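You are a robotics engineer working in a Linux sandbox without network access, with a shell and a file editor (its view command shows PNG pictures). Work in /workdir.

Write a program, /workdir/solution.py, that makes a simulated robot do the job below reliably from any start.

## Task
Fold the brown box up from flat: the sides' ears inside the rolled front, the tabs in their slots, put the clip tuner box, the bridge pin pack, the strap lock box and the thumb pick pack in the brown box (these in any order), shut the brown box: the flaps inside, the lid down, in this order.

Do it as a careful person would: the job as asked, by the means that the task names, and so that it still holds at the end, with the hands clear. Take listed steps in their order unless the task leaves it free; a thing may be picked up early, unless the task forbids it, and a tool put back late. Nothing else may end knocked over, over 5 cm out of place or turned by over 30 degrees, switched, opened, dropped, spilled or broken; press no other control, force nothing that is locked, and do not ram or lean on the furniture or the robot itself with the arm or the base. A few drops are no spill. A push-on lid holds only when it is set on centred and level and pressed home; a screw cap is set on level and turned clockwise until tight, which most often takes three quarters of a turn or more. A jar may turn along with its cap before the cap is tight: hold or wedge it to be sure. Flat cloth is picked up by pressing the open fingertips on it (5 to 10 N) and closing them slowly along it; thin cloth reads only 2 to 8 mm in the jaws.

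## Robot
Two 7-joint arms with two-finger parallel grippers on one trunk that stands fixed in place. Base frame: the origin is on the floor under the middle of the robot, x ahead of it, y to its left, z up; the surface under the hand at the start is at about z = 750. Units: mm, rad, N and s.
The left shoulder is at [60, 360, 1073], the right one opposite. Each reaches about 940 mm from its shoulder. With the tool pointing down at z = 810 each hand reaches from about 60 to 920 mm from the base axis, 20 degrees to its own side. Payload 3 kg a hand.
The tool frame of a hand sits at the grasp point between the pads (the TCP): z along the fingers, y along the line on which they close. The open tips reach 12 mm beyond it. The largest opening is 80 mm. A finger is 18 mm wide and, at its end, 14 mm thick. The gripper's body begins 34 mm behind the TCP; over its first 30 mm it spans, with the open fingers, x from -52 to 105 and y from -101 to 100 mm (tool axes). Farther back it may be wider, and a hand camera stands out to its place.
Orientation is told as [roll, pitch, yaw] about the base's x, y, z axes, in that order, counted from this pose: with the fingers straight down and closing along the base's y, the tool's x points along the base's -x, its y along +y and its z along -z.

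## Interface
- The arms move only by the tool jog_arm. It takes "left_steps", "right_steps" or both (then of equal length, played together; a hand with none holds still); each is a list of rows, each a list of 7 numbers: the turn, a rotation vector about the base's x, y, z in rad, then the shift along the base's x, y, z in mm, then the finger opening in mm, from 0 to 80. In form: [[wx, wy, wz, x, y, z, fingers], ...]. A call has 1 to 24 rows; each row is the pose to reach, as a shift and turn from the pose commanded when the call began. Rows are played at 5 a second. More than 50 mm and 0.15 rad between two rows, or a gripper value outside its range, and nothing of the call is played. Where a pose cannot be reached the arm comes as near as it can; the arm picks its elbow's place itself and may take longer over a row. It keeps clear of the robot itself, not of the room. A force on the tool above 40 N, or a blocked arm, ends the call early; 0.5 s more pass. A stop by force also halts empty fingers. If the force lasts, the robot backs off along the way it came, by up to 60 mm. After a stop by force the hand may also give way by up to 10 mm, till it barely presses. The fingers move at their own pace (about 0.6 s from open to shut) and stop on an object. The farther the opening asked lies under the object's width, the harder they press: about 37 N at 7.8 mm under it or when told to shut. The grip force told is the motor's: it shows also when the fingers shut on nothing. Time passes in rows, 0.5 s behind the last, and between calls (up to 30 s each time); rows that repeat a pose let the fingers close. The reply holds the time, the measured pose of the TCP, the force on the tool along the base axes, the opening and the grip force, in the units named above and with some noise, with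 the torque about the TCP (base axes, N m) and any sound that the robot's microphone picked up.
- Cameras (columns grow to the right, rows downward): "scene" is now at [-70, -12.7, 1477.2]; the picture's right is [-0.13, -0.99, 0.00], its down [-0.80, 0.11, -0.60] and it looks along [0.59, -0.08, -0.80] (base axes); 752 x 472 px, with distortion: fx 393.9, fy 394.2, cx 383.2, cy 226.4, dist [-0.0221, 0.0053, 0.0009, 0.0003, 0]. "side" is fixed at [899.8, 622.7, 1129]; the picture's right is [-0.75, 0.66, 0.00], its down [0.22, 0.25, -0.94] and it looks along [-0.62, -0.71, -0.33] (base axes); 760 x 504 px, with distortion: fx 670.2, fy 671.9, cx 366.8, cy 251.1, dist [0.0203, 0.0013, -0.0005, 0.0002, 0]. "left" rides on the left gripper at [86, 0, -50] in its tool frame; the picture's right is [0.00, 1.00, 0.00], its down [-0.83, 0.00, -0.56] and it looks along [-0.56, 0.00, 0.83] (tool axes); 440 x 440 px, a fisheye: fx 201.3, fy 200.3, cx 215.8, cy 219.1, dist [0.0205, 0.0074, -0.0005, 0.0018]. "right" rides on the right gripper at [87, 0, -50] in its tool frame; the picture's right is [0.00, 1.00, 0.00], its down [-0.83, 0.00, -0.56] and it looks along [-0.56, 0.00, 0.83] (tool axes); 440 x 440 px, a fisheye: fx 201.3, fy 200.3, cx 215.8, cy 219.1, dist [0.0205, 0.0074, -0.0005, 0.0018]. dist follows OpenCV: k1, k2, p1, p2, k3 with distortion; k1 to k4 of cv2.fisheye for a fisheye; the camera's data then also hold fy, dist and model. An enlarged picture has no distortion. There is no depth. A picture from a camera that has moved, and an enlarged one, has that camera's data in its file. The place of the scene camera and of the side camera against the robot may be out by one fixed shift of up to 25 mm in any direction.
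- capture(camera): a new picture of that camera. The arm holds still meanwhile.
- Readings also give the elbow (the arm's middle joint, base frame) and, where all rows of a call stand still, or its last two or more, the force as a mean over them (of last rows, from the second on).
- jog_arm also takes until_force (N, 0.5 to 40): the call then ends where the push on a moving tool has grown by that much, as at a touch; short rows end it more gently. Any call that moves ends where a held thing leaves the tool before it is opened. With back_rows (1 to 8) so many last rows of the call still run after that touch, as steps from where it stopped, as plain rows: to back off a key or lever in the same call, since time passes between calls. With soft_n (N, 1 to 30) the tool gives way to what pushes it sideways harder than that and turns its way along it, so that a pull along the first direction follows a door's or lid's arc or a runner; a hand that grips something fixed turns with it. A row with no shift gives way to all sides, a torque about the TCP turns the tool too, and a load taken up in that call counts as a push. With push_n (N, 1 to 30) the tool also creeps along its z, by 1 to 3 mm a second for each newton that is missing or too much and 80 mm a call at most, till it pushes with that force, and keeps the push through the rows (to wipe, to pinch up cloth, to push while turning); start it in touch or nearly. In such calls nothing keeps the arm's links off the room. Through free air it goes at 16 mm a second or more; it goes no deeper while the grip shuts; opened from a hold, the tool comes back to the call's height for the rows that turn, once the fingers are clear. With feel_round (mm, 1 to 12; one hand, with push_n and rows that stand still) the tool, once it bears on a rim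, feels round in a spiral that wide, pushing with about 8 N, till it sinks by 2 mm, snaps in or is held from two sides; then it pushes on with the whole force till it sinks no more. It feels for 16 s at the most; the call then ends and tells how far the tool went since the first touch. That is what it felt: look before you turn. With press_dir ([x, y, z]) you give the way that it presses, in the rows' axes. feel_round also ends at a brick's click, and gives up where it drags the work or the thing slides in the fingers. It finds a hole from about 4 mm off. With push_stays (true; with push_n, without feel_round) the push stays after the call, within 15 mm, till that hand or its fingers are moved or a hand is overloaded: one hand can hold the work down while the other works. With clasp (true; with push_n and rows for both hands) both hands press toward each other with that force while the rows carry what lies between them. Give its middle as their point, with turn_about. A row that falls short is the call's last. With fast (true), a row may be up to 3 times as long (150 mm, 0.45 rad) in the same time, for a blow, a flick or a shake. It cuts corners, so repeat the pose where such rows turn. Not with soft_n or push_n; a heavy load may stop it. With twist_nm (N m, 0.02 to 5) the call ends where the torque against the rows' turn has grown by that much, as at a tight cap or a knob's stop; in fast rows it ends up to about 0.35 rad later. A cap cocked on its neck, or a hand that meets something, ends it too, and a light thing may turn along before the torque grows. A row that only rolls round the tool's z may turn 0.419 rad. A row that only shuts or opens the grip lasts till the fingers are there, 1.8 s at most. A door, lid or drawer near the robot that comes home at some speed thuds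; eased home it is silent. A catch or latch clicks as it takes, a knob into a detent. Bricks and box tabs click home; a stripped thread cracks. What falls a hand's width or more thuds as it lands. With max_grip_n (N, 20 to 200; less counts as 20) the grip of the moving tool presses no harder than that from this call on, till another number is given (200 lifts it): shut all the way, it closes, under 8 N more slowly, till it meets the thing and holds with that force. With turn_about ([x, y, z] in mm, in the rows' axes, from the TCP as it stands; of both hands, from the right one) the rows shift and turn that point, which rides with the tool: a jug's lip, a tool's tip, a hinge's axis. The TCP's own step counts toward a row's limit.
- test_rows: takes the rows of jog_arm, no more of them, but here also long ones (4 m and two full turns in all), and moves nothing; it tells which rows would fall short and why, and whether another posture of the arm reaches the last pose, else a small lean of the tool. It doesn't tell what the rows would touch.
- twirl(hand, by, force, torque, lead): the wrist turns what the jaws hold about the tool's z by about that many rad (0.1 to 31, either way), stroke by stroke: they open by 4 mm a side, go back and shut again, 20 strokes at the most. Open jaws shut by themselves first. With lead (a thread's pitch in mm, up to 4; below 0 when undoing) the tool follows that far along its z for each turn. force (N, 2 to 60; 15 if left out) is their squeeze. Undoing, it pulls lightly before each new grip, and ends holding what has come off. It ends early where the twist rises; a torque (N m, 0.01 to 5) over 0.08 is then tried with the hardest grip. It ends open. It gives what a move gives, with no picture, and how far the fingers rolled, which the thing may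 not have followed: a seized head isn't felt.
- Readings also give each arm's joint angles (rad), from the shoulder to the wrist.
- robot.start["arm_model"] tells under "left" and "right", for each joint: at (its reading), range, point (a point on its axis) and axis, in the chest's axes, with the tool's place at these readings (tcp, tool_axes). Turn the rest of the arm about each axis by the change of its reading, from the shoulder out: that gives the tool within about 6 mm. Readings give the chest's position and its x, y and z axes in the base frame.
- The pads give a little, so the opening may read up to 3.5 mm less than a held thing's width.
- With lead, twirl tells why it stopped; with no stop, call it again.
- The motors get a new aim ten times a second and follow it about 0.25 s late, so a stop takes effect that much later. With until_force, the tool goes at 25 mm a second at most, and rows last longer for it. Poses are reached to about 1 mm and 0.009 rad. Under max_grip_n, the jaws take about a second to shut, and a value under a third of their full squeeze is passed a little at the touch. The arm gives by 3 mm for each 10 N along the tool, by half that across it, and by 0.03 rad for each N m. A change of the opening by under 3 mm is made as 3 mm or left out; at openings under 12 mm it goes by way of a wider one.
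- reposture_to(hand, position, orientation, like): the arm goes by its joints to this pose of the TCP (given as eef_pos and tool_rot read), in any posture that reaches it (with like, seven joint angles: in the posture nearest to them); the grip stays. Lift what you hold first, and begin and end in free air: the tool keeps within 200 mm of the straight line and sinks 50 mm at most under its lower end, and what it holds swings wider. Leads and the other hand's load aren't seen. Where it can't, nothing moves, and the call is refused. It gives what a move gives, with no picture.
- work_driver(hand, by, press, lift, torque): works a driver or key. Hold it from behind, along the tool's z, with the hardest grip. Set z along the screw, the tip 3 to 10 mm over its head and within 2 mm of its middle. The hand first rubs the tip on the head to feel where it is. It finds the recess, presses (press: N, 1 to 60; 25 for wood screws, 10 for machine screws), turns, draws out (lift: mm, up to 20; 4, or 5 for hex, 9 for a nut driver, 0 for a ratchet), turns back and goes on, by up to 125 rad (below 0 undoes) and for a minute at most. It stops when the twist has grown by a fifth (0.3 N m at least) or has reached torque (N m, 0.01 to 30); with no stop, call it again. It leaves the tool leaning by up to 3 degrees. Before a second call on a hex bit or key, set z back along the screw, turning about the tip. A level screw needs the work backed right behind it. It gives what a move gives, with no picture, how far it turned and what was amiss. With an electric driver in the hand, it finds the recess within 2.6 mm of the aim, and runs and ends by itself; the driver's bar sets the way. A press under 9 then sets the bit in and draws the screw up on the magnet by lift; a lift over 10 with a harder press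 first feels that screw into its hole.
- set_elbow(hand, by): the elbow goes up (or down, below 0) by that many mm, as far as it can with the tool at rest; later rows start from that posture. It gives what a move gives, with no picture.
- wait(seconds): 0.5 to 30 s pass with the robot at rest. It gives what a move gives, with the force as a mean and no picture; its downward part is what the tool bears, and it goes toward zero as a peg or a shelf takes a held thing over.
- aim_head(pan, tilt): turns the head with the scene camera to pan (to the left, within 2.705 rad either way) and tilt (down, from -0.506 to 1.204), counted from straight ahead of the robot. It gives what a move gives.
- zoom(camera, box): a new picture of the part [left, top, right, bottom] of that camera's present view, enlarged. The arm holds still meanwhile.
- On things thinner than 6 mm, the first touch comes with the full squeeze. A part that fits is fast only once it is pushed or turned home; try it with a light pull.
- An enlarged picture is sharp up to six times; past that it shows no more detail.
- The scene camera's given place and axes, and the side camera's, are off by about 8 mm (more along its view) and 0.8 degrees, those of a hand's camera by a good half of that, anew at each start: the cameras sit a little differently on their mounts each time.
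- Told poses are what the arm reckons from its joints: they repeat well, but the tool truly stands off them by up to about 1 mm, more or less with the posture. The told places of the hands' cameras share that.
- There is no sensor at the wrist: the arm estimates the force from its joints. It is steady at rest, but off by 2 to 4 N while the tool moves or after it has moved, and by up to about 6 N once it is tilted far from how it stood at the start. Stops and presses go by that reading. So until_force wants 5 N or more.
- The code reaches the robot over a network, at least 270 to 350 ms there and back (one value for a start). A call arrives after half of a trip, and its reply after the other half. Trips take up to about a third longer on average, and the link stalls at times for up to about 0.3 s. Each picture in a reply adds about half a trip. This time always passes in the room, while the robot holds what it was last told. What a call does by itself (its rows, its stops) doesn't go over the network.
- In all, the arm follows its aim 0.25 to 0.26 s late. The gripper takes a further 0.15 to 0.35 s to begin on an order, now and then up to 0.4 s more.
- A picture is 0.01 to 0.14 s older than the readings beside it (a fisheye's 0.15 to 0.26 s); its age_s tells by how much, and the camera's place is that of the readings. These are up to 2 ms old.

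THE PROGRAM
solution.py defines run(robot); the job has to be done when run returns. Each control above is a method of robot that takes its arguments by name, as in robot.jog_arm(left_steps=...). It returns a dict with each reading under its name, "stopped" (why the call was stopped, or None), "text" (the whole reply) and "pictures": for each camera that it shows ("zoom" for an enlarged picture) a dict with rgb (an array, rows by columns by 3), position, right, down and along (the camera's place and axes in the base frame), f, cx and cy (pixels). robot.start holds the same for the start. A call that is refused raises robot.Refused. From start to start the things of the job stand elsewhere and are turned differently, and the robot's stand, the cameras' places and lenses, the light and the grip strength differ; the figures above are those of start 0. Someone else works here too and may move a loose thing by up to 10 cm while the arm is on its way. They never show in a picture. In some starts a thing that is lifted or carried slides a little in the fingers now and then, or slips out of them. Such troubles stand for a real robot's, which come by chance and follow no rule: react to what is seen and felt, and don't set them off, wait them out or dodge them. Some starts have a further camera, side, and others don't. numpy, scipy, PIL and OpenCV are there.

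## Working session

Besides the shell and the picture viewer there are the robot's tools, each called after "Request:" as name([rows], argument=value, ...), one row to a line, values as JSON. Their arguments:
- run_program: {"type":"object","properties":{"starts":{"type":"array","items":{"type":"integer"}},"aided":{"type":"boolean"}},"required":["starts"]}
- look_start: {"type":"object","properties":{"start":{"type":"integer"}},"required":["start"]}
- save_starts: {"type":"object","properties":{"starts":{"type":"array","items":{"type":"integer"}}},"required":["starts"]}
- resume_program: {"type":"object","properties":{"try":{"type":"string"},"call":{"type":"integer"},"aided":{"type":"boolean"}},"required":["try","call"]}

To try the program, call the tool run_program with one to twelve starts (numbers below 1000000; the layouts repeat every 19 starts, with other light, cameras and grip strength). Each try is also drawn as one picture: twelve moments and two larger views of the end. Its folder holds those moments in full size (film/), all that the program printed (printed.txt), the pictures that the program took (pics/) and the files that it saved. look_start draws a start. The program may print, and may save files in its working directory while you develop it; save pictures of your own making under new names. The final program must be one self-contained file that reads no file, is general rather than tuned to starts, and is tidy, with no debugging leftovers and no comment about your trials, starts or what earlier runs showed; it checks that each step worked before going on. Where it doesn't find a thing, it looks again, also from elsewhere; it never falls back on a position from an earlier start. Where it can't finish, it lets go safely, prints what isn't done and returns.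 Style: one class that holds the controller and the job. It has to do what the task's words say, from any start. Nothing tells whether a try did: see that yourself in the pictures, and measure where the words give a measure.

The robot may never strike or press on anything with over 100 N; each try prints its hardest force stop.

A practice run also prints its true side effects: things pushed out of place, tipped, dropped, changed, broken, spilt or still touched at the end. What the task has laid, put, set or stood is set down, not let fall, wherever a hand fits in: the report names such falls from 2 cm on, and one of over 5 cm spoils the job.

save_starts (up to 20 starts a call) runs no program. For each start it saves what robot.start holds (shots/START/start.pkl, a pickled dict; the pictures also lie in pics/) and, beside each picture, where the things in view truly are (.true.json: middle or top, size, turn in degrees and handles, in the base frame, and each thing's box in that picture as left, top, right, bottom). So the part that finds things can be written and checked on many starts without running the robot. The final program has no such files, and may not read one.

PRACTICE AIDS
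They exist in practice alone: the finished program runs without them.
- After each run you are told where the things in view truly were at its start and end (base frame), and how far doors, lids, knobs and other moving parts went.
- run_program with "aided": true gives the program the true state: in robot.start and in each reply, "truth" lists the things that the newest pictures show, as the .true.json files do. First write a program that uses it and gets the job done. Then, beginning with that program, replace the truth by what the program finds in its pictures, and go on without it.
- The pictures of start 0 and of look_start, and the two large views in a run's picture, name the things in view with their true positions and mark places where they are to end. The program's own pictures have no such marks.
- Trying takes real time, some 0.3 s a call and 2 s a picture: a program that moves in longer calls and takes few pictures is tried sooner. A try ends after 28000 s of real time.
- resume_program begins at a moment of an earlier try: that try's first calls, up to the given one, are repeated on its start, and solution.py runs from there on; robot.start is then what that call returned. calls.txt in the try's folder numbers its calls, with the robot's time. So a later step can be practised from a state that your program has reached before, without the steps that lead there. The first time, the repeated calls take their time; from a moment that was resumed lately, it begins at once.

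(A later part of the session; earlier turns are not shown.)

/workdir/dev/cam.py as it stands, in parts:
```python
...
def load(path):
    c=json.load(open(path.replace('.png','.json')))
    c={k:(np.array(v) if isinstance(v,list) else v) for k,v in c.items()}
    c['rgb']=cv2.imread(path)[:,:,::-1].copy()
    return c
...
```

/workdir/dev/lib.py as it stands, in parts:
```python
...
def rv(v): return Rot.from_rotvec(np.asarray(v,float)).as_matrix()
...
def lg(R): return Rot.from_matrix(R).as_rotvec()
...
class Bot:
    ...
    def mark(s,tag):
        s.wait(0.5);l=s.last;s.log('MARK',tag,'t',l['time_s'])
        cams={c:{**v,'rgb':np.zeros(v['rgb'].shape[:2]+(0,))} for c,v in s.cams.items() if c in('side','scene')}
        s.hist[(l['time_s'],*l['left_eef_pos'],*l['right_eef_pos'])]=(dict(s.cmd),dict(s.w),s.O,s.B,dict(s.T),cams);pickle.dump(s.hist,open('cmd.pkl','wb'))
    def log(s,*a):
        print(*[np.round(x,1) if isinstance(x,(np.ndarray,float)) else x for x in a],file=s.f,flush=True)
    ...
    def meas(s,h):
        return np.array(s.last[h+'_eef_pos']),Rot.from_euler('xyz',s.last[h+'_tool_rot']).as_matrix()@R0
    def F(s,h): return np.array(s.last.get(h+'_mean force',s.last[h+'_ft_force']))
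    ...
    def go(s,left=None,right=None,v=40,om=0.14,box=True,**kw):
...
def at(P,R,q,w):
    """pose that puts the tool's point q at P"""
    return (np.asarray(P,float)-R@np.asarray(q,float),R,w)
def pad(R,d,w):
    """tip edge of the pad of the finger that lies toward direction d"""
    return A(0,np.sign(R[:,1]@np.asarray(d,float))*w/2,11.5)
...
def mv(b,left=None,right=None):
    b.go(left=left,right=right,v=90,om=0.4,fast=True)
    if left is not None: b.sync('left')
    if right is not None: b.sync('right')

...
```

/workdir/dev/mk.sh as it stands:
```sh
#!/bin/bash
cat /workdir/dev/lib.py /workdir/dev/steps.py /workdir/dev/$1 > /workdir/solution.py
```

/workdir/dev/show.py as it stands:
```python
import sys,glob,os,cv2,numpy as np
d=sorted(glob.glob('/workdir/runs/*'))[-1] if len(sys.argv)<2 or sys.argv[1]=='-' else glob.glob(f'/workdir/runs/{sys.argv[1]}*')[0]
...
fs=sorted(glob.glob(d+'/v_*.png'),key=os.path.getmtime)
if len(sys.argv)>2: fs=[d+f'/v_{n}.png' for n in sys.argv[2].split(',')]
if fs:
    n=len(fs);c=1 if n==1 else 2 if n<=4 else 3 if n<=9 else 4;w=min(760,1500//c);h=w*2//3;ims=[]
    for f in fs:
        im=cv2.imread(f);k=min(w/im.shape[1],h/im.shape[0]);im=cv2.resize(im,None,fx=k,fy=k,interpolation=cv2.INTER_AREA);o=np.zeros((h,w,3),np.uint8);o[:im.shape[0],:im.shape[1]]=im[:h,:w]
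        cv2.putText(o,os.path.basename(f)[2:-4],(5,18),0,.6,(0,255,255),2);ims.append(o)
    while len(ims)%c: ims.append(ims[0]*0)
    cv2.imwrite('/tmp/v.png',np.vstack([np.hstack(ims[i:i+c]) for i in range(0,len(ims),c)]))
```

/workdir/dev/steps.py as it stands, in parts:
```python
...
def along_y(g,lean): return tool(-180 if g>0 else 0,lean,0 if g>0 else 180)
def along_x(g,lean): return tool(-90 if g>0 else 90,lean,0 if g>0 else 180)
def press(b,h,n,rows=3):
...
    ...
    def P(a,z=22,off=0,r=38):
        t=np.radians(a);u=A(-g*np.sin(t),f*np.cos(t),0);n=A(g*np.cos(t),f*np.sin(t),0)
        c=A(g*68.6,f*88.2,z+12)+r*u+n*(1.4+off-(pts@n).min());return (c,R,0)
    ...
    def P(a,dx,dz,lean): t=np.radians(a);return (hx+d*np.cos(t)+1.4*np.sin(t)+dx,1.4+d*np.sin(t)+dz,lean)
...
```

```bash
cd /workdir/dev; python3 show.py
```

```text
/workdir/runs/019_start0
resumed uns/015_start0/cmd.pkl 7.3
7.3 start left [-0.4  0.5  0.1] [-0.1  0.2 -0.1] [ 1.3 -3.3  0.4] right [0.8 0.1 0. ] [ 0.1  0.1 -0.1] [ 0.1 -1.1  1.1]
8.5 fast left [-0.1 -0.2 -0. ] [-0.   0.2  0. ] [ 2.6 -1.7 -1. ] right [0.2 0.1 0.6] [ 0.1 -0.2 -0.1] [0.9 0.5 0.3]
9.8 w left [-0.5  0.2  0.3] [-0.   0.1  0. ] [ 2.3 -1.9 -0.1] right [0.2 0.2 0.6] [ 0.1 -0.2 -0.1] [0.5 0.8 0.5]
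11.1 w left [-0.5  0.2  0.3] [-0.   0.1  0. ] [ 2.3 -1.9 -0.1] right [0.2 0.2 0.6] [ 0.1 -0.2 -0.1] [0.5 0.8 0.5]
12.5 up left [-0.4 -0.3  0.3] [-0.1 -0.   0. ] [ 1.2 -1.7  0.7] right [-0.2  0.9 -0.4] [ 0.1 -0.2 -0.2] [-0.7  0.   0. ]
13.8 w left [ 0.1 -0.2 -0.1] [-0.   0.1  0. ] [ 1.9 -1.   0.8] right [0.2 0.7 0.2] [ 0.1 -0.2 -0.1] [-0.7 -0.2 -0.6]
15.2 down left [-0.1  0.   0.2] [-0.   0.1  0. ] [ 0.  -1.4 -1.9] right [ 0.4 -0.2  0.8] [-0.  -0.2 -0.1] [ 1.3 -0.4  0.2]
16.5 w left [-0.2  0.   0.2] [-0.   0.1  0. ] [-0.1 -1.6 -1.5] right [ 0.2  0.3 -0.2] [ 0.1 -0.2 -0.1] [ 1.3 -0.7  0.5]
17.9 2 left [-0.1 -0.5  0.3] [-0.   0.1  0. ] [ 1.4 -2.2 -1.2] right [0.5 0.2 0.3] [ 0.1 -0.2 -0.1] [0.6 0.5 1.7]
19.2 0 left [-0.  -0.4  1.5] [ 0. -0.  0.] [ 0.6 -3.3  2.2] right [0.4 0.1 1.2] [ 0.   0.2 -0.1] [1.1 0.7 3.9]
20.2 -1 left [-0.  -0.3  2.4] [ 0. -0.  0.] [-0.4 -0.7  3.4] right [0.4 0.1 2.1] [ 0.   0.4 -0.1] [ 1.1 -0.4  7.5]
21.2 -2 left [ 0.1 -0.3  3.4] [ 0. -0.  0.] [-0.9 -0.   4.8] right [0.4 0.1 3. ] [ 0.   0.4 -0.1] [ 0.8 -1.2 11. ]
22.3 -3 left [ 0.1 -0.3  4.3] [ 0. -0.  0.] [-1.6  0.7  6.8] right [0.5 0.1 4. ] [ 0.   0.4 -0.1] [ 0.3 -1.3 13.8]
25.1 w left [ 0.1 -0.4  4.3] [ 0.  -0.1  0. ] [-1.5  0.8  6.9] right [0.5 0.1 4. ] [ 0.   0.4 -0.1] [ 0.5 -1.3 13.9]
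26.3 slide left [ 0.3 -0.5  4.4] [ 0.  -0.1  0. ] [-0.4 -0.2  6.2] right [-1.1  0.2  3.9] [ 0.   0.4 -0.1] [-7.5  1.  18.2]
27.3 up left [-0.4 -0.   0.5] [-0.   0.1  0. ] [ 1.2 -2.7 -1.1] right [-0.1 -0.2 -0.1] [ 0.   0.  -0.1] [ 1.1  0.2 -0.8]
28.6 push left [ 0.1 -1.3  0.2] [-0.1 -0.2  0.1] [-3.3  1.8 13. ] right [-0.4  0.1  0.3] [ 0.   0.  -0.1] [ 1.1  0.2 -0.8]
30.4 w left [ 0.2 -1.3  0.2] [-0.1 -0.3  0.1] [-4.2  3.6 19.2] right [-0.4  0.1  0.3] [ 0.   0.  -0.1] [ 1.1  0.1 -0.8]
31.6 left up left [  0.1  -0.1 -11.3] [ 0. -0.  0.] [ 2.3 -0.3  0.2] right [-0.2 -0.  -0. ] [ 0.   0.  -0.1] [ 0.5 -0.4 -0.2]
32.9 w left [  0.1   0.  -11.4] [-0.   0.1  0. ] [ 2.3 -0.3 -0.3] right [-0.1 -0.  -0. ] [ 0.   0.  -0.1] [ 0.7 -0.4 -0.2]
time_s: 32.9
left_eef_pos: [553.2, -157.0, 790.5]
left_tool_rot: [0.0, -0.124, -3.082]
left_ft_force: [2.2, -0.2, -0.3]
left_mean force: [2.3, -0.19, -0.27]
left_wrist_torque: [0.02, 0.03, -0.02]
left_width: 80.0
left_grasp_force: 0.2
left_joint angles: [0.384, 1.026, 0.555, 1.358, -0.463, 0.983, -2.077]
left_elbow: [328.0, 205.0, 1177.0]
right_eef_pos: [377.9, -242.6, 773.0]
right_tool_rot: [-0.038, 0.0, 1.628]
right_ft_force: [0.6, -0.4, -0.1]
right_mean force: [0.68, -0.41, -0.17]
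right_wrist_torque: [0.07, 0.14, -0.02]
right_width: 80.0
right_grasp_force: 0.1
right_joint angles: [0.311, 0.25, -0.056, 2.869, -0.417, -0.016, -0.955]
right_elbow: [211.8, -316.0, 1359.0]
chest position: [0.0, -0.0, 1073.0]
chest axes: [[1.0, 0.0, 0.0], [0.0, 1.0, 0.0], [0.0, 0.0, 1.0]]
head pan, tilt: [-0.134, 0.932]

22 32.9 s wait
['3 7.3 s wait', '5 9.8 s wait', '6 11.1 s wait', '8 13.8 s wait', '10 16.5 s wait', '16 25.1 s wait', '20 30.4 s wait', '22 32.9 s wait']
```

```bash
cd /workdir/dev; cat > kin.py <<'E'
import pickle,json,numpy as np
from lib import *
def start(i): return pickle.load(open(f'/workdir/shots/{i}/start.pkl','rb'))
def truth(i):
    import glob
    T={}
    for f in glob.glob(f'/workdir/shots/{i}/pics/*.true.json'):
        for t in json.load(open(f))['things']: T[t['name']]=t
    return T
class Arm:
    def __init__(s,S,h):
        m=S['arm_model'][h];s.m=m;J=m['joints'];s.at=np.array([j['at'] for j in J]);s.rng=np.array([j['range'] for j in J]);s.pt=np.array([j['point'] for j in J]);s.ax=np.array([j['axis'] for j in J]);s.ax/=np.linalg.norm(s.ax,axis=1)[:,None]
        s.tcp=np.array(m['tcp']);s.R=np.array(m['tool_axes']).T;s.C=np.array(S['chest position']);s.CA=np.array(S['chest axes']).T
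    def fk(s,q):
        R=s.CA;t=s.C;P=[];Z=[]
        for k in range(7):
            P.append(R@s.pt[k]+t);Z.append(R@s.ax[k]);Q=rv(s.ax[k]*(q[k]-s.at[k]));t=t+R@(s.pt[k]-Q@s.pt[k]);R=R@Q
        p=R@s.tcp+t;J=np.array([[*np.cross(z,p-o)/300,*z] for o,z in zip(P,Z)]).T
        return p,R@s.R,J,np.array(P)
    def ik(s,q,p,R,n=60):
        for i in range(n):
            a,Q,J,_=s.fk(q);e=np.r_[(p-a)/300,lg(R@Q.T)];k=np.linalg.norm(e)
            if k<1e-4: break
            q=q+J.T@np.linalg.solve(J@J.T+1e-3*np.eye(6),e*min(1,.2/k))
        return q,k
E
python3 - <<'E'
import sys;sys.path.insert(0,'/workdir/dev')
from kin import *
S=start(0);print(S.keys());print(json.dumps(S['arm_model']['right'])[:1500])
for i in range(19):
    S=start(i);T=truth(i);b=T['brown box']
    print(i,b['centre'],b['yaw'],S['chest position'],np.round(S['left_eef_pos']),np.round(S['right_eef_pos']),S['left_tool_rot'],list(S['pictures']))
E
```

```text
dict_keys(['stopped', 'text', 'time_s', 'left_eef_pos', 'left_tool_rot', 'left_ft_force', 'left_wrist_torque', 'left_width', 'left_grasp_force', 'left_joint angles', 'left_elbow', 'right_eef_pos', 'right_tool_rot', 'right_ft_force', 'right_wrist_torque', 'right_width', 'right_grasp_force', 'right_joint angles', 'right_elbow', 'chest position', 'chest axes', 'head pan, tilt', 'pictures', 'arm_model'])
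{"at": [-0.12095, -0.0733, 0.0199, 2.40471, 0.00192, 0.80983, -0.10263], "range": [[-2.86234, 2.86234], [-1.72788, 1.72788], [-2.86234, 2.86234], [0.10472, 3.03687], [-2.86234, 2.86234], [-0.57596, 3.12414], [-3.64774, 2.07694]], "point": [[60.0, -360.0, 0.0], [60.0, -360.0, 0.0], [37.0, -357.2, 315.2], [118.9, -365.5, 321.2], [452.2, -399.6, 116.2], [452.2, -399.6, 116.2], [539.8, -408.6, 9.2]], "axis": [[0.0, 0.0, 1.0], [0.1207, 0.9927, 0.0], [-0.0727, 0.0088, 0.9973], [0.1009, 0.9949, -0.0015], [0.7206, -0.0741, -0.6894], [0.1022, 0.9948, -0.0001], [0.0003, -0.0001, -1.0]], "slides": [false, false, false, false, false, false, false], "tcp": [539.8, -408.6, -90.8], "tool_axes": [[-1.0, -0.0002, -0.0003], [-0.0002, 1.0, -0.0001], [0.0003, -0.0001, -1.0]]}
0 [470.0, -182.0, 751.0] 3.0 [0.0, -0.0, 1073.0] [ 655.  138. 1059.] [ 540. -409.  982.] [0.0, 0.0, 0.0] ['scene', 'right', 'left', 'side']
1 [479.0, -80.0, 751.0] -3.0 [0.2, -0.2, 1073.0] [ 487.  222. 1036.] [ 451. -258. 1083.] [0.0, 0.0, 0.0] ['scene', 'right', 'left', 'side']
2 [486.0, -74.0, 751.0] -16.0 [-0.0, 0.0, 1072.9] [ 527.  167. 1063.] [ 536. -241. 1009.] [0.005, 0.002, -0.003] ['scene', 'right', 'left', 'side']
3 [463.0, -100.0, 751.0] 7.0 [0.0, -0.1, 1073.1] [ 534.  216. 1090.] [ 499. -320. 1022.] [0.0, 0.0, 0.002] ['scene', 'right', 'left', 'side']
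4 [405.0, -122.0, 751.0] -8.0 [-0.1, 0.1, 1072.9] [ 480.   71. 1045.] [ 494. -319. 1087.] [0.0, 0.0, 0.0] ['scene', 'right', 'left', 'side']
5 [330.0, 4.0, 751.0] -17.0 [-0.1, -0.1, 1072.9] [ 444.  298. 1084.] [ 584. -115. 1055.] [0.0, 0.0, 0.0] ['scene', 'right', 'left', 'side']
6 [448.0, -22.0, 751.0] 26.0 [0.1, -0.0, 1073.0] [ 522.  284. 1030.] [ 524. -228. 1042.] [-0.002, 0.0, 0.002] ['scene', 'right', 'left', 'side']
7 [380.0, -32.0, 751.0] 13.0 [0.1, 0.1, 1073.2] [ 640.  228. 1035.] [ 606. -251. 1016.] [0.0, 0.0, 0.0] ['scene', 'right', 'left', 'side']
8 [485.0, -165.0, 751.0] 6.0 [-0.1, 0.1, 1072.9] [ 518.  146. 1017.] [ 451. -384. 1092.] [0.0, 0.0, 0.0] ['scene', 'right', 'left', 'side']
9 [602.0, -53.0, 751.0] -11.0 [-0.1, -0.0, 1073.1] [567. 243. 985.] [ 600. -271. 1020.] [0.0, 0.0, 0.0] ['scene', 'right', 'left', 'side']
10 [371.0, -71.0, 751.0] 18.0 [0.0, 0.1, 1073.1] [608. 232. 997.] [ 596. -310. 1070.] [0.0, 0.0, 0.0] ['scene', 'right', 'left', 'side']
11 [483.0, -132.0, 751.0] -11.0 [0.1, -0.0, 1073.0] [ 533.  156. 1063.] [ 502. -312. 1032.] [0.0, 0.002, -0.002] ['scene', 'right', 'left', 'side']
12 [420.0, -62.0, 751.0] 22.0 [0.0, 0.1, 1072.8] [ 516.  177. 1037.] [ 610. -310. 1039.] [0.0, 0.0, -0.002] ['scene', 'right', 'left', 'side']
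13 [484.0, -3.0, 751.0] -16.0 [-0.1, 0.1, 1073.0] [ 468.  255. 1066.] [ 552. -180. 1072.] [0.002, 0.002, -0.002] ['scene', 'right', 'left', 'side']
14 [407.0, -157.0, 751.0] 22.0 [-0.1, -0.0, 1072.9] [620. 111. 993.] [ 519. -388. 1058.] [0.0, 0.0, 0.0] ['scene', 'right', 'left', 'side']
15 [527.0, -47.0, 751.0] 13.0 [-0.0, -0.0, 1072.9] [ 620.  222. 1047.] [ 486. -231. 1071.] [0.0, 0.0, 0.0] ['scene', 'right', 'left', 'side']
16 [571.0, -3.0, 751.0] -35.0 [-0.2, -0.1, 1073.0] [ 550.  174. 1060.] [ 534. -225. 1029.] [0.0, 0.0, 0.0] ['scene', 'right', 'left', 'side']
17 [345.0, 21.0, 751.0] -21.0 [-0.0, -0.1, 1073.0] [ 469.  335. 1066.] [ 653. -101. 1083.] [0.0, -0.002, -0.001] ['scene', 'right', 'left', 'side']
18 [390.0, -227.0, 751.0] -6.0 [-0.2, 0.0, 1073.1] [ 573.   44. 1053.] [ 465. -469. 1047.] [0.0, 0.0, 0.0] ['scene', 'right', 'left', 'side']
```

```bash
cd /workdir/dev; cat > e5.py <<'E'
def main(b):
    b.strict=False
    hx,ex,y,yl=68.6,118,20,-55
    def pin(g,z): return at((g*(hx+14),y,z),along_y(g,7),(0,0,12),80)
    RL=along_x(-1,2.2)
    def E(x,z): return at((-x,yl,z),RL,pad(RL,(-1,0,0),80),80)
    def err(t):
        o=[]
        for h in('left','right'):
            p,Rm=b.meas(h);o+=[h,b.B.T@(p-b.cmd[h][0]),np.degrees(b.B.T@lg(Rm@b.cmd[h][1].T)),b.B.T@b.F(h)]
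        b.log(b.last['time_s'],t,*o,b.last['right_wrist_torque'])
    mv(b,left=[pin(1,35)],right=[E(ex+7,35)])
    b.go(left=[pin(1,12),pin(1,5),pin(1,3)],right=[E(ex+7,12),E(ex+6,3),E(ex+5,-.7)],v=25);err('down')
    press(b,'left',20,2);err('press');b.mark('p')
    for x in(2,0,-2,-4,-5.5): b.go(right=[E(ex+x,-.7)]);err(x)
    b.go(right=[E(ex+5,-.7)]);err('back')
    b.go(right=[E(ex,-.7),E(ex-5.5,-.7),E(ex-5.5,-.7)]);err('fast')
    b.log(b.last['text'])
E
./mk.sh e5.py
```

```text
(no output)
```

Request:
resume_program(try="015_start0", call=3)

```text
start 0: the program ran to its end; ended at 21 s after 11 calls; force stops 0; side effects: order box is still touched; order box right side is still touched; order box left side is still touched; picture: runs/020_start0/film.png
truly, at the start (base frame, mm): brown box middle [470.0, -182.0, 751.0], turned 3.0 degrees; clip tuner box middle [413.0, -466.0, 759.0], turned -106.0 degrees; brown box inside top [470.0, -181.0, 753.0], turned 3.0 degrees; bridge pin pack middle [383.0, 216.0, 758.0], turned -86.0 degrees; strap lock box middle [568.0, -462.0, 759.0], turned 48.0 degrees; thumb pick pack middle [511.0, 246.0, 758.0], turned -52.0 degrees; brown box inner wall middle [480.0, -355.0, 751.0], turned to 0.0 degrees (shut 90.0, open 0.0); brown box wall top middle [478.0, -327.0, 751.0], turned to -0.0 degrees (shut 90.0, open 0.0); brown box right front ear middle [571.0, -294.0, 751.0], turned to -0.0 degrees (shut 90.0, open 0.0); brown box front wall middle [477.0, -299.0, 751.0], turned to -0.0 degrees (shut 90.0, open 0.0); cross screwdriver middle [645.0, 120.0, 765.0], turned -97.0 degrees; brown box left front ear middle [383.0, -305.0, 751.0], turned to -0.0 degrees (shut 90.0, open 0.0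); largest hex key middle [727.0, 130.0, 765.0], turned to -0.0 degrees (shut 0.0, open 180.0); microfibre cloth middle [737.0, -402.0, 753.0], its own corners [[602.0, -290.0, 753.0], [623.0, -528.0, 754.0], [864.0, -509.0, 753.0], [843.0, -271.0, 753.0]], 100% lying open; second hex key middle [733.0, 136.0, 765.0], turned to -0.0 degrees (shut 0.0, open 180.0); third hex key middle [737.0, 141.0, 765.0], turned to -0.0 degrees (shut 0.0, open 180.0)
truly, at the end (base frame, mm): brown box middle [473.0, -184.0, 751.0], turned 4.0 degrees; clip tuner box middle [413.0, -466.0, 759.0], turned -106.0 degrees; brown box inside top [473.0, -182.0, 753.0], turned 4.0 degrees; bridge pin pack middle [383.0, 216.0, 758.0], turned -86.0 degrees; strap lock box middle [568.0, -462.0, 759.0], turned 48.0 degrees; thumb pick pack middle [511.0, 246.0, 758.0], turned -52.0 degrees; brown box right side middle [567.0, -178.0, 751.0], turned to -0.0 degrees (shut 90.0, open 0.0); brown box left side middle [379.0, -190.0, 752.0], turned to 0.1 degrees (shut 90.0, open 0.0); brown box left front ear middle [386.0, -307.0, 752.0], turned to 0.0 degrees (shut 90.0, open 0.0); marker pen middle [635.0, -160.0, 759.0], turned -99.0 degrees; brown box right back ear middle [559.0, -62.0, 752.0], turned to 0.2 degrees (shut 90.0, open 0.0); brown box front wall middle [480.0, -300.0, 752.0], turned to 0.0 degrees (shut 90.0, open 0.0); brown box wall top middle [482.0, -329.0, 752.0], turned to -0.0 degrees (shut 90.0, open 0.0); brown box back wall middle [465.0, -67.0, 751.0], turned to 0.0 degrees (shut 90.0, open 0.0); brown box right front ear middle [574.0, -295.0, 752.0], turned to 0.1 degrees (shut 90.0, open 0.0); brown box inner wall middle [484.0, -357.0, 752.0], turned to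 -0.0 degrees (shut 90.0, open 0.0)
truly, parts that move: brown box inner wall turns from 90 (shut) to 0 (open) degrees: 0 at the start, 0 to 0 on the way, -0 at the end; brown box wall top turns from 90 (shut) to 0 (open) degrees: -0 at the start, -0 to -0 on the way, -0 at the end; brown box right front ear turns from 90 (shut) to 0 (open) degrees: -0 at the start, -0 to 0.1 on the way, 0.1 at the end; brown box front wall turns from 90 (shut) to 0 (open) degrees: -0 at the start, -0 to -0 on the way, 0 at the end; brown box left front ear turns from 90 (shut) to 0 (open) degrees: -0 at the start, -0 to -0 on the way, 0 at the end; largest hex key turns from 0 (shut) to 180 (open) degrees: -0 at the start, -0 to -0 on the way, -0 at the end; second hex key turns from 0 (shut) to 180 (open) degrees: -0 at the start, -0 to -0 on the way, -0 at the end; third hex key turns from 0 (shut) to 180 (open) degrees: -0 at the start, -0 to -0 on the way, -0 at the end
```

```bash
cd /workdir/dev; python3 show.py | head -24; cat ../runs/018_start0/calls.txt
```

```text
/workdir/runs/020_start0
resumed uns/015_start0/cmd.pkl 7.3
10.5 down left [-0.7 -0.4  1.4] [ 0.1 -0.4  0. ] [0.7 0.5 4.2] right [1.  0.4 1.6] [-0.   0.3  0.1] [-0.8 -0.3  7.6] [-0.16, 0.3, 0.19]
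  press left 1.2 [-2.9  3.3 15.3]
11.7 press left [0. 0. 0.] [0. 0. 0.] [-2.7  3.4 15.3] right [1.  0.4 1.6] [-0.   0.3  0.1] [-0.2 -0.3  7.2] [-0.14, 0.24, 0.22]
MARK p t 13.0
14.1 2 left [ 0.2 -0.2 -0.1] [0. 0. 0.] [-3.1  3.9 20.6] right [-0.1  0.4  1.7] [-0.   0.4  0.1] [-3.6  1.1  8.1] [-0.12, 0.19, 0.09]
15.1 0 left [ 0.2 -0.2 -0.1] [0. 0. 0.] [-2.9  3.8 20.7] right [-0.4  0.4  1.9] [ 0.   0.4 -0. ] [-2.6  1.2  7.8] [-0.19, 0.25, 0.0]
16.1 -2 left [ 0.2 -0.2  0. ] [0. 0. 0.] [-2.4  3.5 20. ] right [-2.3  0.4  1.8] [ 0.   0.4 -0. ] [-8.2  1.9  8.6] [-0.16, 0.23, 0.0]
17.2 -4 left [ 0.9 -0.5  0. ] [ 0.  -0.1  0.1] [-2.4  3.6 20.5] right [-3.2  0.2  1.7] [-0.1  0.5  0.1] [-11.8  -0.4   9.9] [-0.18, 0.07, 0.01]
18.2 -5.5 left [ 1.7 -0.5  0.1] [ 0.  -0.1  0.1] [-0.5  1.7 19.4] right [-3.6 -0.2  1.7] [-0.1  0.5  0.1] [-13.   -0.4  10.6] [-0.15, 0.09, 0.02]
19.2 back left [ 1.7 -0.5  0. ] [ 0.  -0.1  0.1] [-1.4  2.6 20.1] right [ 3.  -0.   2.1] [-0.   0.   0.1] [ 5.5 -1.6  5.4] [0.01, 0.23, 0.09]
20.6 fast left [ 2.2 -0.5 -0.2] [-0.1 -0.2  0.2] [ 1.1  1.1 18.9] right [-3.1  0.2  1.6] [-0.1  0.5  0.1] [-10.4  -0.1   9.1] [-0.08, 0.1, 0.01]
time_s: 20.6
left_eef_pos: [554.9, -158.4, 765.9]
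left_tool_rot: [0.002, -0.108, -3.079]
left_ft_force: [1.0, 1.2, 18.9]
left_still pressing with: 20
left_wrist_torque: [0.09, -0.06, 0.16]
left_width: 80.0
left_grasp_force: 0.1
left_joint angles: [0.403, 1.073, 0.534, 1.332, -0.483, 0.948, -2.066]
left_elbow: [330.1, 199.0, 1161.9]
right_eef_pos: [397.3, -241.2, 763.9]
1 5.4 s jog_arm
2 5.8 s zoom
3 7.3 s wait
4 8.4 s jog_arm
5 9.9 s jog_arm
6 11.1 s jog_arm
7 12.5 s jog_arm
8 12.8 s zoom
```

```bash
cd /workdir; ls; ls dev; cat dev/lib.py; cat dev/steps.py; cat dev/e4.py; cat dev/show.py; cat dev/mk.sh
```

```text
dev
pics
runs
shots
solution.py
start0
cam.py
e1.py
e2.py
e3.py
e4.py
e5.py
kin.py
lib.py
mk.sh
show.py
steps.py
import numpy as np, cv2, json, pickle, glob
from scipy.spatial.transform import Rotation as Rot
R0=np.diag([-1.,1.,-1.])
def rv(v): return Rot.from_rotvec(np.asarray(v,float)).as_matrix()
def rx(d): return rv([np.radians(d),0,0])
def ry(d): return rv([0,np.radians(d),0])
def rz(d): return rv([0,0,np.radians(d)])
def lg(R): return Rot.from_matrix(R).as_rotvec()
def A(*a): return np.array(a,float)
def project(c,P):
    d=np.asarray(P,float)-c['position']
    x,y,z=d@c['right'],d@c['down'],d@c['along']
    m=c.get('model')
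    if m=='fisheye':
        r=np.hypot(x,y)+1e-9;t=np.arctan2(r,z);k=c['dist'];t2=t*t
        s=t*(1+t2*(k[0]+t2*(k[1]+t2*(k[2]+t2*k[3]))))/r
        u,v=x*s,y*s
    else:
        u,v=x/z,y/z
        if m=='radial':
            k1,k2,p1,p2,k3=c['dist'];r2=u*u+v*v;s=1+r2*(k1+r2*(k2+r2*k3))
            u,v=u*s+2*p1*u*v+p2*(r2+2*u*u),v*s+p1*(r2+2*v*v)+2*p2*u*v
    return np.stack([c['cx']+c['f']*u,c['cy']+c.get('fy',c['f'])*v],-1)
class Bot:
    strict=True
    def __init__(s,robot):
        s.r=robot;s.last=robot.start;s.f=open('log.txt','w');s.cmd={};s.w={};s.T={};s.n=0
        s.cams=dict(robot.start.get('pictures',{}))
        s.take(robot.start)
        if 'left_eef_pos' not in s.last: s.take(robot.wait(seconds=0.5))
        for h in('left','right'): s.sync(h);s.w[h]=s.last[h+'_width']
        s.hist={}
        if s.last['time_s']>0.6:
            key=(s.last['time_s'],*s.last['left_eef_pos'],*s.last['right_eef_pos'])
            for f in sorted(glob.glob('/workdir/runs/*/cmd.pkl'))[::-1]:
                H=pickle.load(open(f,'rb'));k=[k for k in H if np.abs(np.subtract(k,key)).max()<.6]
                if k: s.cmd,s.w,s.O,s.B,T,s.cams=H[k[-1]];s.T={**T,**s.T};s.log('resumed',f[-22:],k[-1][0]);break
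            else: s.log('NO STATE')
    def mark(s,tag):
        s.wait(0.5);l=s.last;s.log('MARK',tag,'t',l['time_s'])
        cams={c:{**v,'rgb':np.zeros(v['rgb'].shape[:2]+(0,))} for c,v in s.cams.items() if c in('side','scene')}
        s.hist[(l['time_s'],*l['left_eef_pos'],*l['right_eef_pos'])]=(dict(s.cmd),dict(s.w),s.O,s.B,dict(s.T),cams);pickle.dump(s.hist,open('cmd.pkl','wb'))
    def log(s,*a):
        print(*[np.round(x,1) if isinstance(x,(np.ndarray,float)) else x for x in a],file=s.f,flush=True)
    def take(s,r):
        if 'left_eef_pos' in r: s.last=r
        for t in r.get('truth') or []: s.T[t['name'].replace('brown box ','')]=t
        s.fresh=[t['name'].replace('brown box ','') for t in r.get('truth') or []]
        return r
    def meas(s,h):
        return np.array(s.last[h+'_eef_pos']),Rot.from_euler('xyz',s.last[h+'_tool_rot']).as_matrix()@R0
    def F(s,h): return np.array(s.last.get(h+'_mean force',s.last[h+'_ft_force']))
    def sync(s,h): s.cmd[h]=s.meas(h)
    def frame(s,org=None,yaw=None):
        if org is None:
            b=s.T['brown box'];org=b['centre'][:2];yaw=b['yaw']
            if 'lid flap' in s.T and abs(s.T['lid flap']['pivot'][2]-751)<2 and 'inner wall' in s.T and abs(s.T['inner wall']['pivot'][2]-751)<2:
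                d=np.array(s.T['lid flap']['pivot'])-s.T['inner wall']['pivot'];yaw=np.degrees(np.arctan2(-d[0],d[1]))
        s.O=A(org[0],org[1],750);s.B=rz(yaw)
    def W(s,p,R): return s.O+s.B@p,s.B@R
    def inbox(s,h):
        p,R=s.meas(h);return s.B.T@(p-s.O),s.B.T@R
    def state(s,tag=''):
        o=[]
        for n in s.fresh:
            t=s.T[n]
            if 'now' in t and 'hex' not in n:
                o.append(f"{''.join(w[0] if w in('left','right') else w[:2] for w in n.split())}={t['now']:.0f}")
                if 'ear' in n:
                    q=s.B.T@(np.array(t['pivot'])-s.O);pass
            
        b=s.T.get('brown box')
        if b: o.append(f"box{np.round(s.B.T@(np.array(b['centre'])-s.O))} y{b['yaw']} t{b['tilt']}")
        s.log('  S',tag,' '.join(o))
    def hand(s,h,tag=''):
        p,R=s.inbox(h);s.log('  H',tag,h,p,'w',s.last[h+'_width'],'F',s.B.T@s.F(h),'g',s.last[h+'_grasp_force'])
    def dense(s,h,path,v,om):
        """path: list of (p,R,w) in the base frame -> one pose per row"""
        p0,Ra=s.cmd[h];out=[]
        for p,R,w in path:
            d=lg(R@Ra.T);n=max(1,int(np.ceil(max(np.linalg.norm(p-p0)/v,np.linalg.norm(d)/om))))
            for i in range(1,n+1): out.append((p0+(p-p0)*i/n,rv(d*i/n)@Ra,w))
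            p0,Ra=p,R
        return out
    def go(s,left=None,right=None,v=40,om=0.14,box=True,**kw):
        P={}
        for h,path in(('left',left),('right',right)):
            if path is None: continue
            if isinstance(path,tuple): path=[path]
            path=[(*(s.W(np.asarray(q[0],float),q[1]) if box else (np.asarray(q[0],float),q[1])),q[2] if len(q)>2 else s.w[h]) for q in path]
            P[h]=s.dense(h,path,v,om)
        N=max(map(len,P.values()))
        for h in P: P[h]+=[P[h][-1]]*(N-len(P[h]))
        for k in range(0,N,24):
            a={}
            for h in P:
                p0,Ra=s.cmd[h];a[h+'_steps']=[[*map(float,lg(R@Ra.T)),*map(float,p-p0),float(w)] for p,R,w in P[h][k:k+24]]
            r=s.take(s.r.jog_arm(**a,**kw));s.n+=1
            for h in P: q=P[h][k:k+24][-1];s.cmd[h]=q[:2];s.w[h]=q[2]
            extra=[l for l in r['text'].split('\n') if not l.startswith(('left_','right_','chest','head','time','left joints','right joints'))]
            extra=[l for l in extra if l!=r['stopped'] and not l.startswith('stops so far')]
            if extra or r['stopped']: s.log('  !',(r['stopped'] or '').split(';')[0][:110],extra or '')
            if r['stopped'] and 'passed its limit' in r['stopped']:
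                for h in s.cmd: s.sync(h)
                if s.strict: raise SystemExit
            if r['stopped'] or 'push_n' in kw or 'soft_n' in kw or 'out of reach' in r['text']:
                for h in P: s.sync(h)
            if 'out of reach' in r['text'] and s.strict: raise SystemExit
            if r['stopped']: return r['stopped']
    def wait(s,t=0.5): s.take(s.r.wait(seconds=t))
    def cap(s,c):
        r=s.take(s.r.capture(camera=c));s.cams[c]=r['pictures'][c];return s.cams[c]
    def look(s,c,p=(0,0,20),half=170,box=True,name=None):
        if c not in s.cams or c in('left','right'): s.cap(c)
        cam=s.cams[c];P=s.O+s.B@np.asarray(p,float) if box else np.asarray(p,float)
        u,v=project(cam,P);k=half*cam['f']/np.linalg.norm(P-cam['position']);H,W=cam['rgb'].shape[:2]
        r=s.take(s.r.zoom(camera=c,box=[int(max(0,u-k)),int(max(0,v-k*H/W)),int(min(W,u+k)),int(min(H,v+k*H/W))]))
        if name: cv2.imwrite(f'v_{name}.png',r['pictures']['zoom']['rgb'][:,:,::-1])
        return r['pictures']['zoom']
def tool(yaw=0,tilt=0,toward=0):
    """fingers down, turned by yaw about z; then the hand's body leaned by tilt toward the bearing 'toward'"""
    return rz(toward)@ry(tilt)@rz(-toward)@rz(yaw)@R0
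def at(P,R,q,w):
    """pose that puts the tool's point q at P"""
    return (np.asarray(P,float)-R@np.asarray(q,float),R,w)
def pad(R,d,w):
    """tip edge of the pad of the finger that lies toward direction d"""
    return A(0,np.sign(R[:,1]@np.asarray(d,float))*w/2,11.5)
def boxframe(b):
    t=b.T['brown box'];b.frame(t['centre'][:2],np.degrees(np.arctan2(b.B[1,0],b.B[0,0])))

def finger_pts(w,depth,which=(1,-1)):
    """corners of the fingers up to that depth from the tips (tool frame)"""
    P=[]
    for s_ in which:
        for d in np.linspace(0,depth,4):
            t=15.3+max(0,d-8)*10.7/38
            for x in(-8.8,8.8):
                P+=[(x,s_*w/2,12-d),(x,s_*(w/2+t),12-d)]
    return np.array(P)

def both(b,tag):
    b.state(tag);b.hand('left');b.hand('right')
def mv(b,left=None,right=None):
    b.go(left=left,right=right,v=90,om=0.4,fast=True)
    if left is not None: b.sync('left')
    if right is not None: b.sync('right')

def run(robot):
    b=Bot(robot)
    try: main(b)
    except SystemExit: both(b,'ABORT');b.look('side',(0,0,40),220,name='abort')
FAR={1:'left',-1:'right'}
def along_y(g,lean): return tool(-180 if g>0 else 0,lean,0 if g>0 else 180)
def along_x(g,lean): return tool(-90 if g>0 else 90,lean,0 if g>0 else 180)
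def press(b,h,n,rows=3):
    t=b.last['time_s'];p,R=b.cmd[h];b.go(**{h:[(p,R,b.w[h])]*rows},box=False,push_n=n,push_stays=True,press_dir=[0,0,-1]);b.log('  press',h,b.last['time_s']-t,b.F(h))
def ear(b,g,f,rep=None,top=163):
    """g: side (+1 far), f: end (+1 back)"""
    R=tool(90);pts=finger_pts(0,26)@R.T
    def P(a,z=22,off=0,r=38):
        t=np.radians(a);u=A(-g*np.sin(t),f*np.cos(t),0);n=A(g*np.cos(t),f*np.sin(t),0)
        c=A(g*68.6,f*88.2,z+12)+r*u+n*(1.4+off-(pts@n).min());return (c,R,0)
    b.go(right=[P(0,62,10)]);b.go(right=[P(0,22,10)],v=25)
    b.go(right=[P(a) for a in list(np.arange(0,top,20))+[top,top,top]],v=16)
    if rep: rep('ear')
    b.go(right=[P(top-25),P(top-50,35),P(top-60,62)],v=25)

def chord(hx,d,th):
    t=np.radians(th);x,z=2*hx+d*np.cos(t),d*np.sin(t);return np.hypot(x,z),np.degrees(np.arctan2(z,x))

def pair(b,hx,d,y,yl,rep,w=80,top=44,bite=5.5,end=168):
    ex=hx+d
    def pin(g,z): return at((g*(hx+14),y,z),along_y(g,7),(0,0,12),w)
    RL=along_x(-1,2.2)
    def E(x,z): return at((-x,yl,z),RL,pad(RL,(-1,0,0),80),80)
    def S(g,x,z,lean=7): return at((g*x,y+g*9,z),along_y(g,lean),(-8.8,0,12),w)
    mv(b,left=[pin(1,35)],right=[E(ex+7,35)])
    b.go(left=[pin(1,12),pin(1,5),pin(1,3)],right=[E(ex+7,12),E(ex+6,3),E(ex+5,-.7)],v=25)
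    press(b,'left',20,2)
    r=ex+hx-bite
    def C(a,dr=0): t=np.radians(a);return E((r+dr)*np.cos(t)-hx,(r+dr)*np.sin(t))
    b.go(right=[E(ex,-.7),E(ex-bite,-.7),E(ex-bite,-.7)]+[C(a) for a in(1.5,5,10,16,22,22)],v=25)
    rep('z0')
    b.go(right=[C(14,4),C(10,15),E(ex+7,5),E(ex+4,0)],v=40)
    rep('z0 rest')
    b.go(right=[E(ex-bite-1,0),C(1.5,-1)]+[C(a,-2) for a in(5,11,18,25,32,38,top,top)],v=25)
    rep('z1')
    b.go(right=[C(top-10),C(top-20),C(top-26,6),C(top-28,20),C(top-20,30)],v=40)
    rep('z1 rest')
    b.go(left=[pin(1,20),pin(1,55)],v=40)
    mv(b,left=[S(1,ex+9,45)],right=[pin(-1,45)])
    rep('z1 free')
    b.go(left=[S(1,ex+8,15),S(1,ex+7,4),S(1,ex+5,2)],right=[pin(-1,15),pin(-1,5),pin(-1,3)],v=30)
    press(b,'right',20,2)
    r2,o=chord(hx,d,42)
    def D(a,dr=0): t=np.radians(a+o);r=r2+dr;return S(1,r*np.cos(t)-hx-1,r*np.sin(t)-12)
    b.go(left=[S(1,ex-2,2),S(1,ex-8,3),S(1,ex-10,10)]+[D(a) for a in(0,7,15,22,29,36,top,top)],v=25)
    rep('z2')
    b.go(left=[D(top-10,2),D(top-20,6),D(top-30,12),D(top-32,25)],v=40)
    b.go(right=[pin(-1,20),pin(-1,35),S(-1,ex+10,35)],left=[S(1,ex+12,40)],v=40);b.sync('left');b.sync('right')
    rep('z2 free');b.mark('set')
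    def two(L): return {FAR[g]:[S(g,*q) for q in L] for g in(1,-1)}
    def P(a,dx,dz,lean): t=np.radians(a);return (hx+d*np.cos(t)+1.4*np.sin(t)+dx,1.4+d*np.sin(t)+dz,lean)
    def Q(a,r=d*.68,n=1.4,lean=14): t=np.radians(a);return (hx+r*np.cos(t)+n*np.sin(t),1.4+r*np.sin(t)-n*np.cos(t),lean)
    b.go(**two([(ex+10,12,7),(ex+8,2,7),(ex,2,7),(ex-5,2,7),P(26,-2,-16,7),P(35,-2,-17,8)]),v=12);rep('sq')
    b.go(**two([P(45,-2,-17,10),P(60,-2,-18,12),P(75,-2,-18,14),P(90,-2,-18,14)]),v=12);rep('sq')
    b.go(**two([Q(a) for a in(105,120,135,150,160,end,end,end)]),v=12);rep('top')
    b.go(**two([Q(a) for a in(150,125,100,80)]+[(hx+15,75,10)]),v=25);b.sync('left');b.sync('right')
def main(b):
    def rep(t): both(b,t)
    pair(b,68.6,49.4,20,-55,rep);rep('done');b.look('side',(0,0,20),170,name='s3')
    b.mark('sides')
import sys,glob,os,cv2,numpy as np
d=sorted(glob.glob('/workdir/runs/*'))[-1] if len(sys.argv)<2 or sys.argv[1]=='-' else glob.glob(f'/workdir/runs/{sys.argv[1]}*')[0]
print(d);print(open(d+'/log.txt').read() if os.path.exists(d+'/log.txt') else '');C=open(d+'/calls.txt').read().strip().split('\n');print(C[-1]);print([l for l in C if 'wait' in l][-14:])
fs=sorted(glob.glob(d+'/v_*.png'),key=os.path.getmtime)
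if len(sys.argv)>2: fs=[d+f'/v_{n}.png' for n in sys.argv[2].split(',')]
if fs:
    n=len(fs);c=1 if n==1 else 2 if n<=4 else 3 if n<=9 else 4;w=min(760,1500//c);h=w*2//3;ims=[]
    for f in fs:
        im=cv2.imread(f);k=min(w/im.shape[1],h/im.shape[0]);im=cv2.resize(im,None,fx=k,fy=k,interpolation=cv2.INTER_AREA);o=np.zeros((h,w,3),np.uint8);o[:im.shape[0],:im.shape[1]]=im[:h,:w]
        cv2.putText(o,os.path.basename(f)[2:-4],(5,18),0,.6,(0,255,255),2);ims.append(o)
    while len(ims)%c: ims.append(ims[0]*0)
    cv2.imwrite('/tmp/v.png',np.vstack([np.hstack(ims[i:i+c]) for i in range(0,len(ims),c)]))
#!/bin/bash
cat /workdir/dev/lib.py /workdir/dev/steps.py /workdir/dev/$1 > /workdir/solution.py
```

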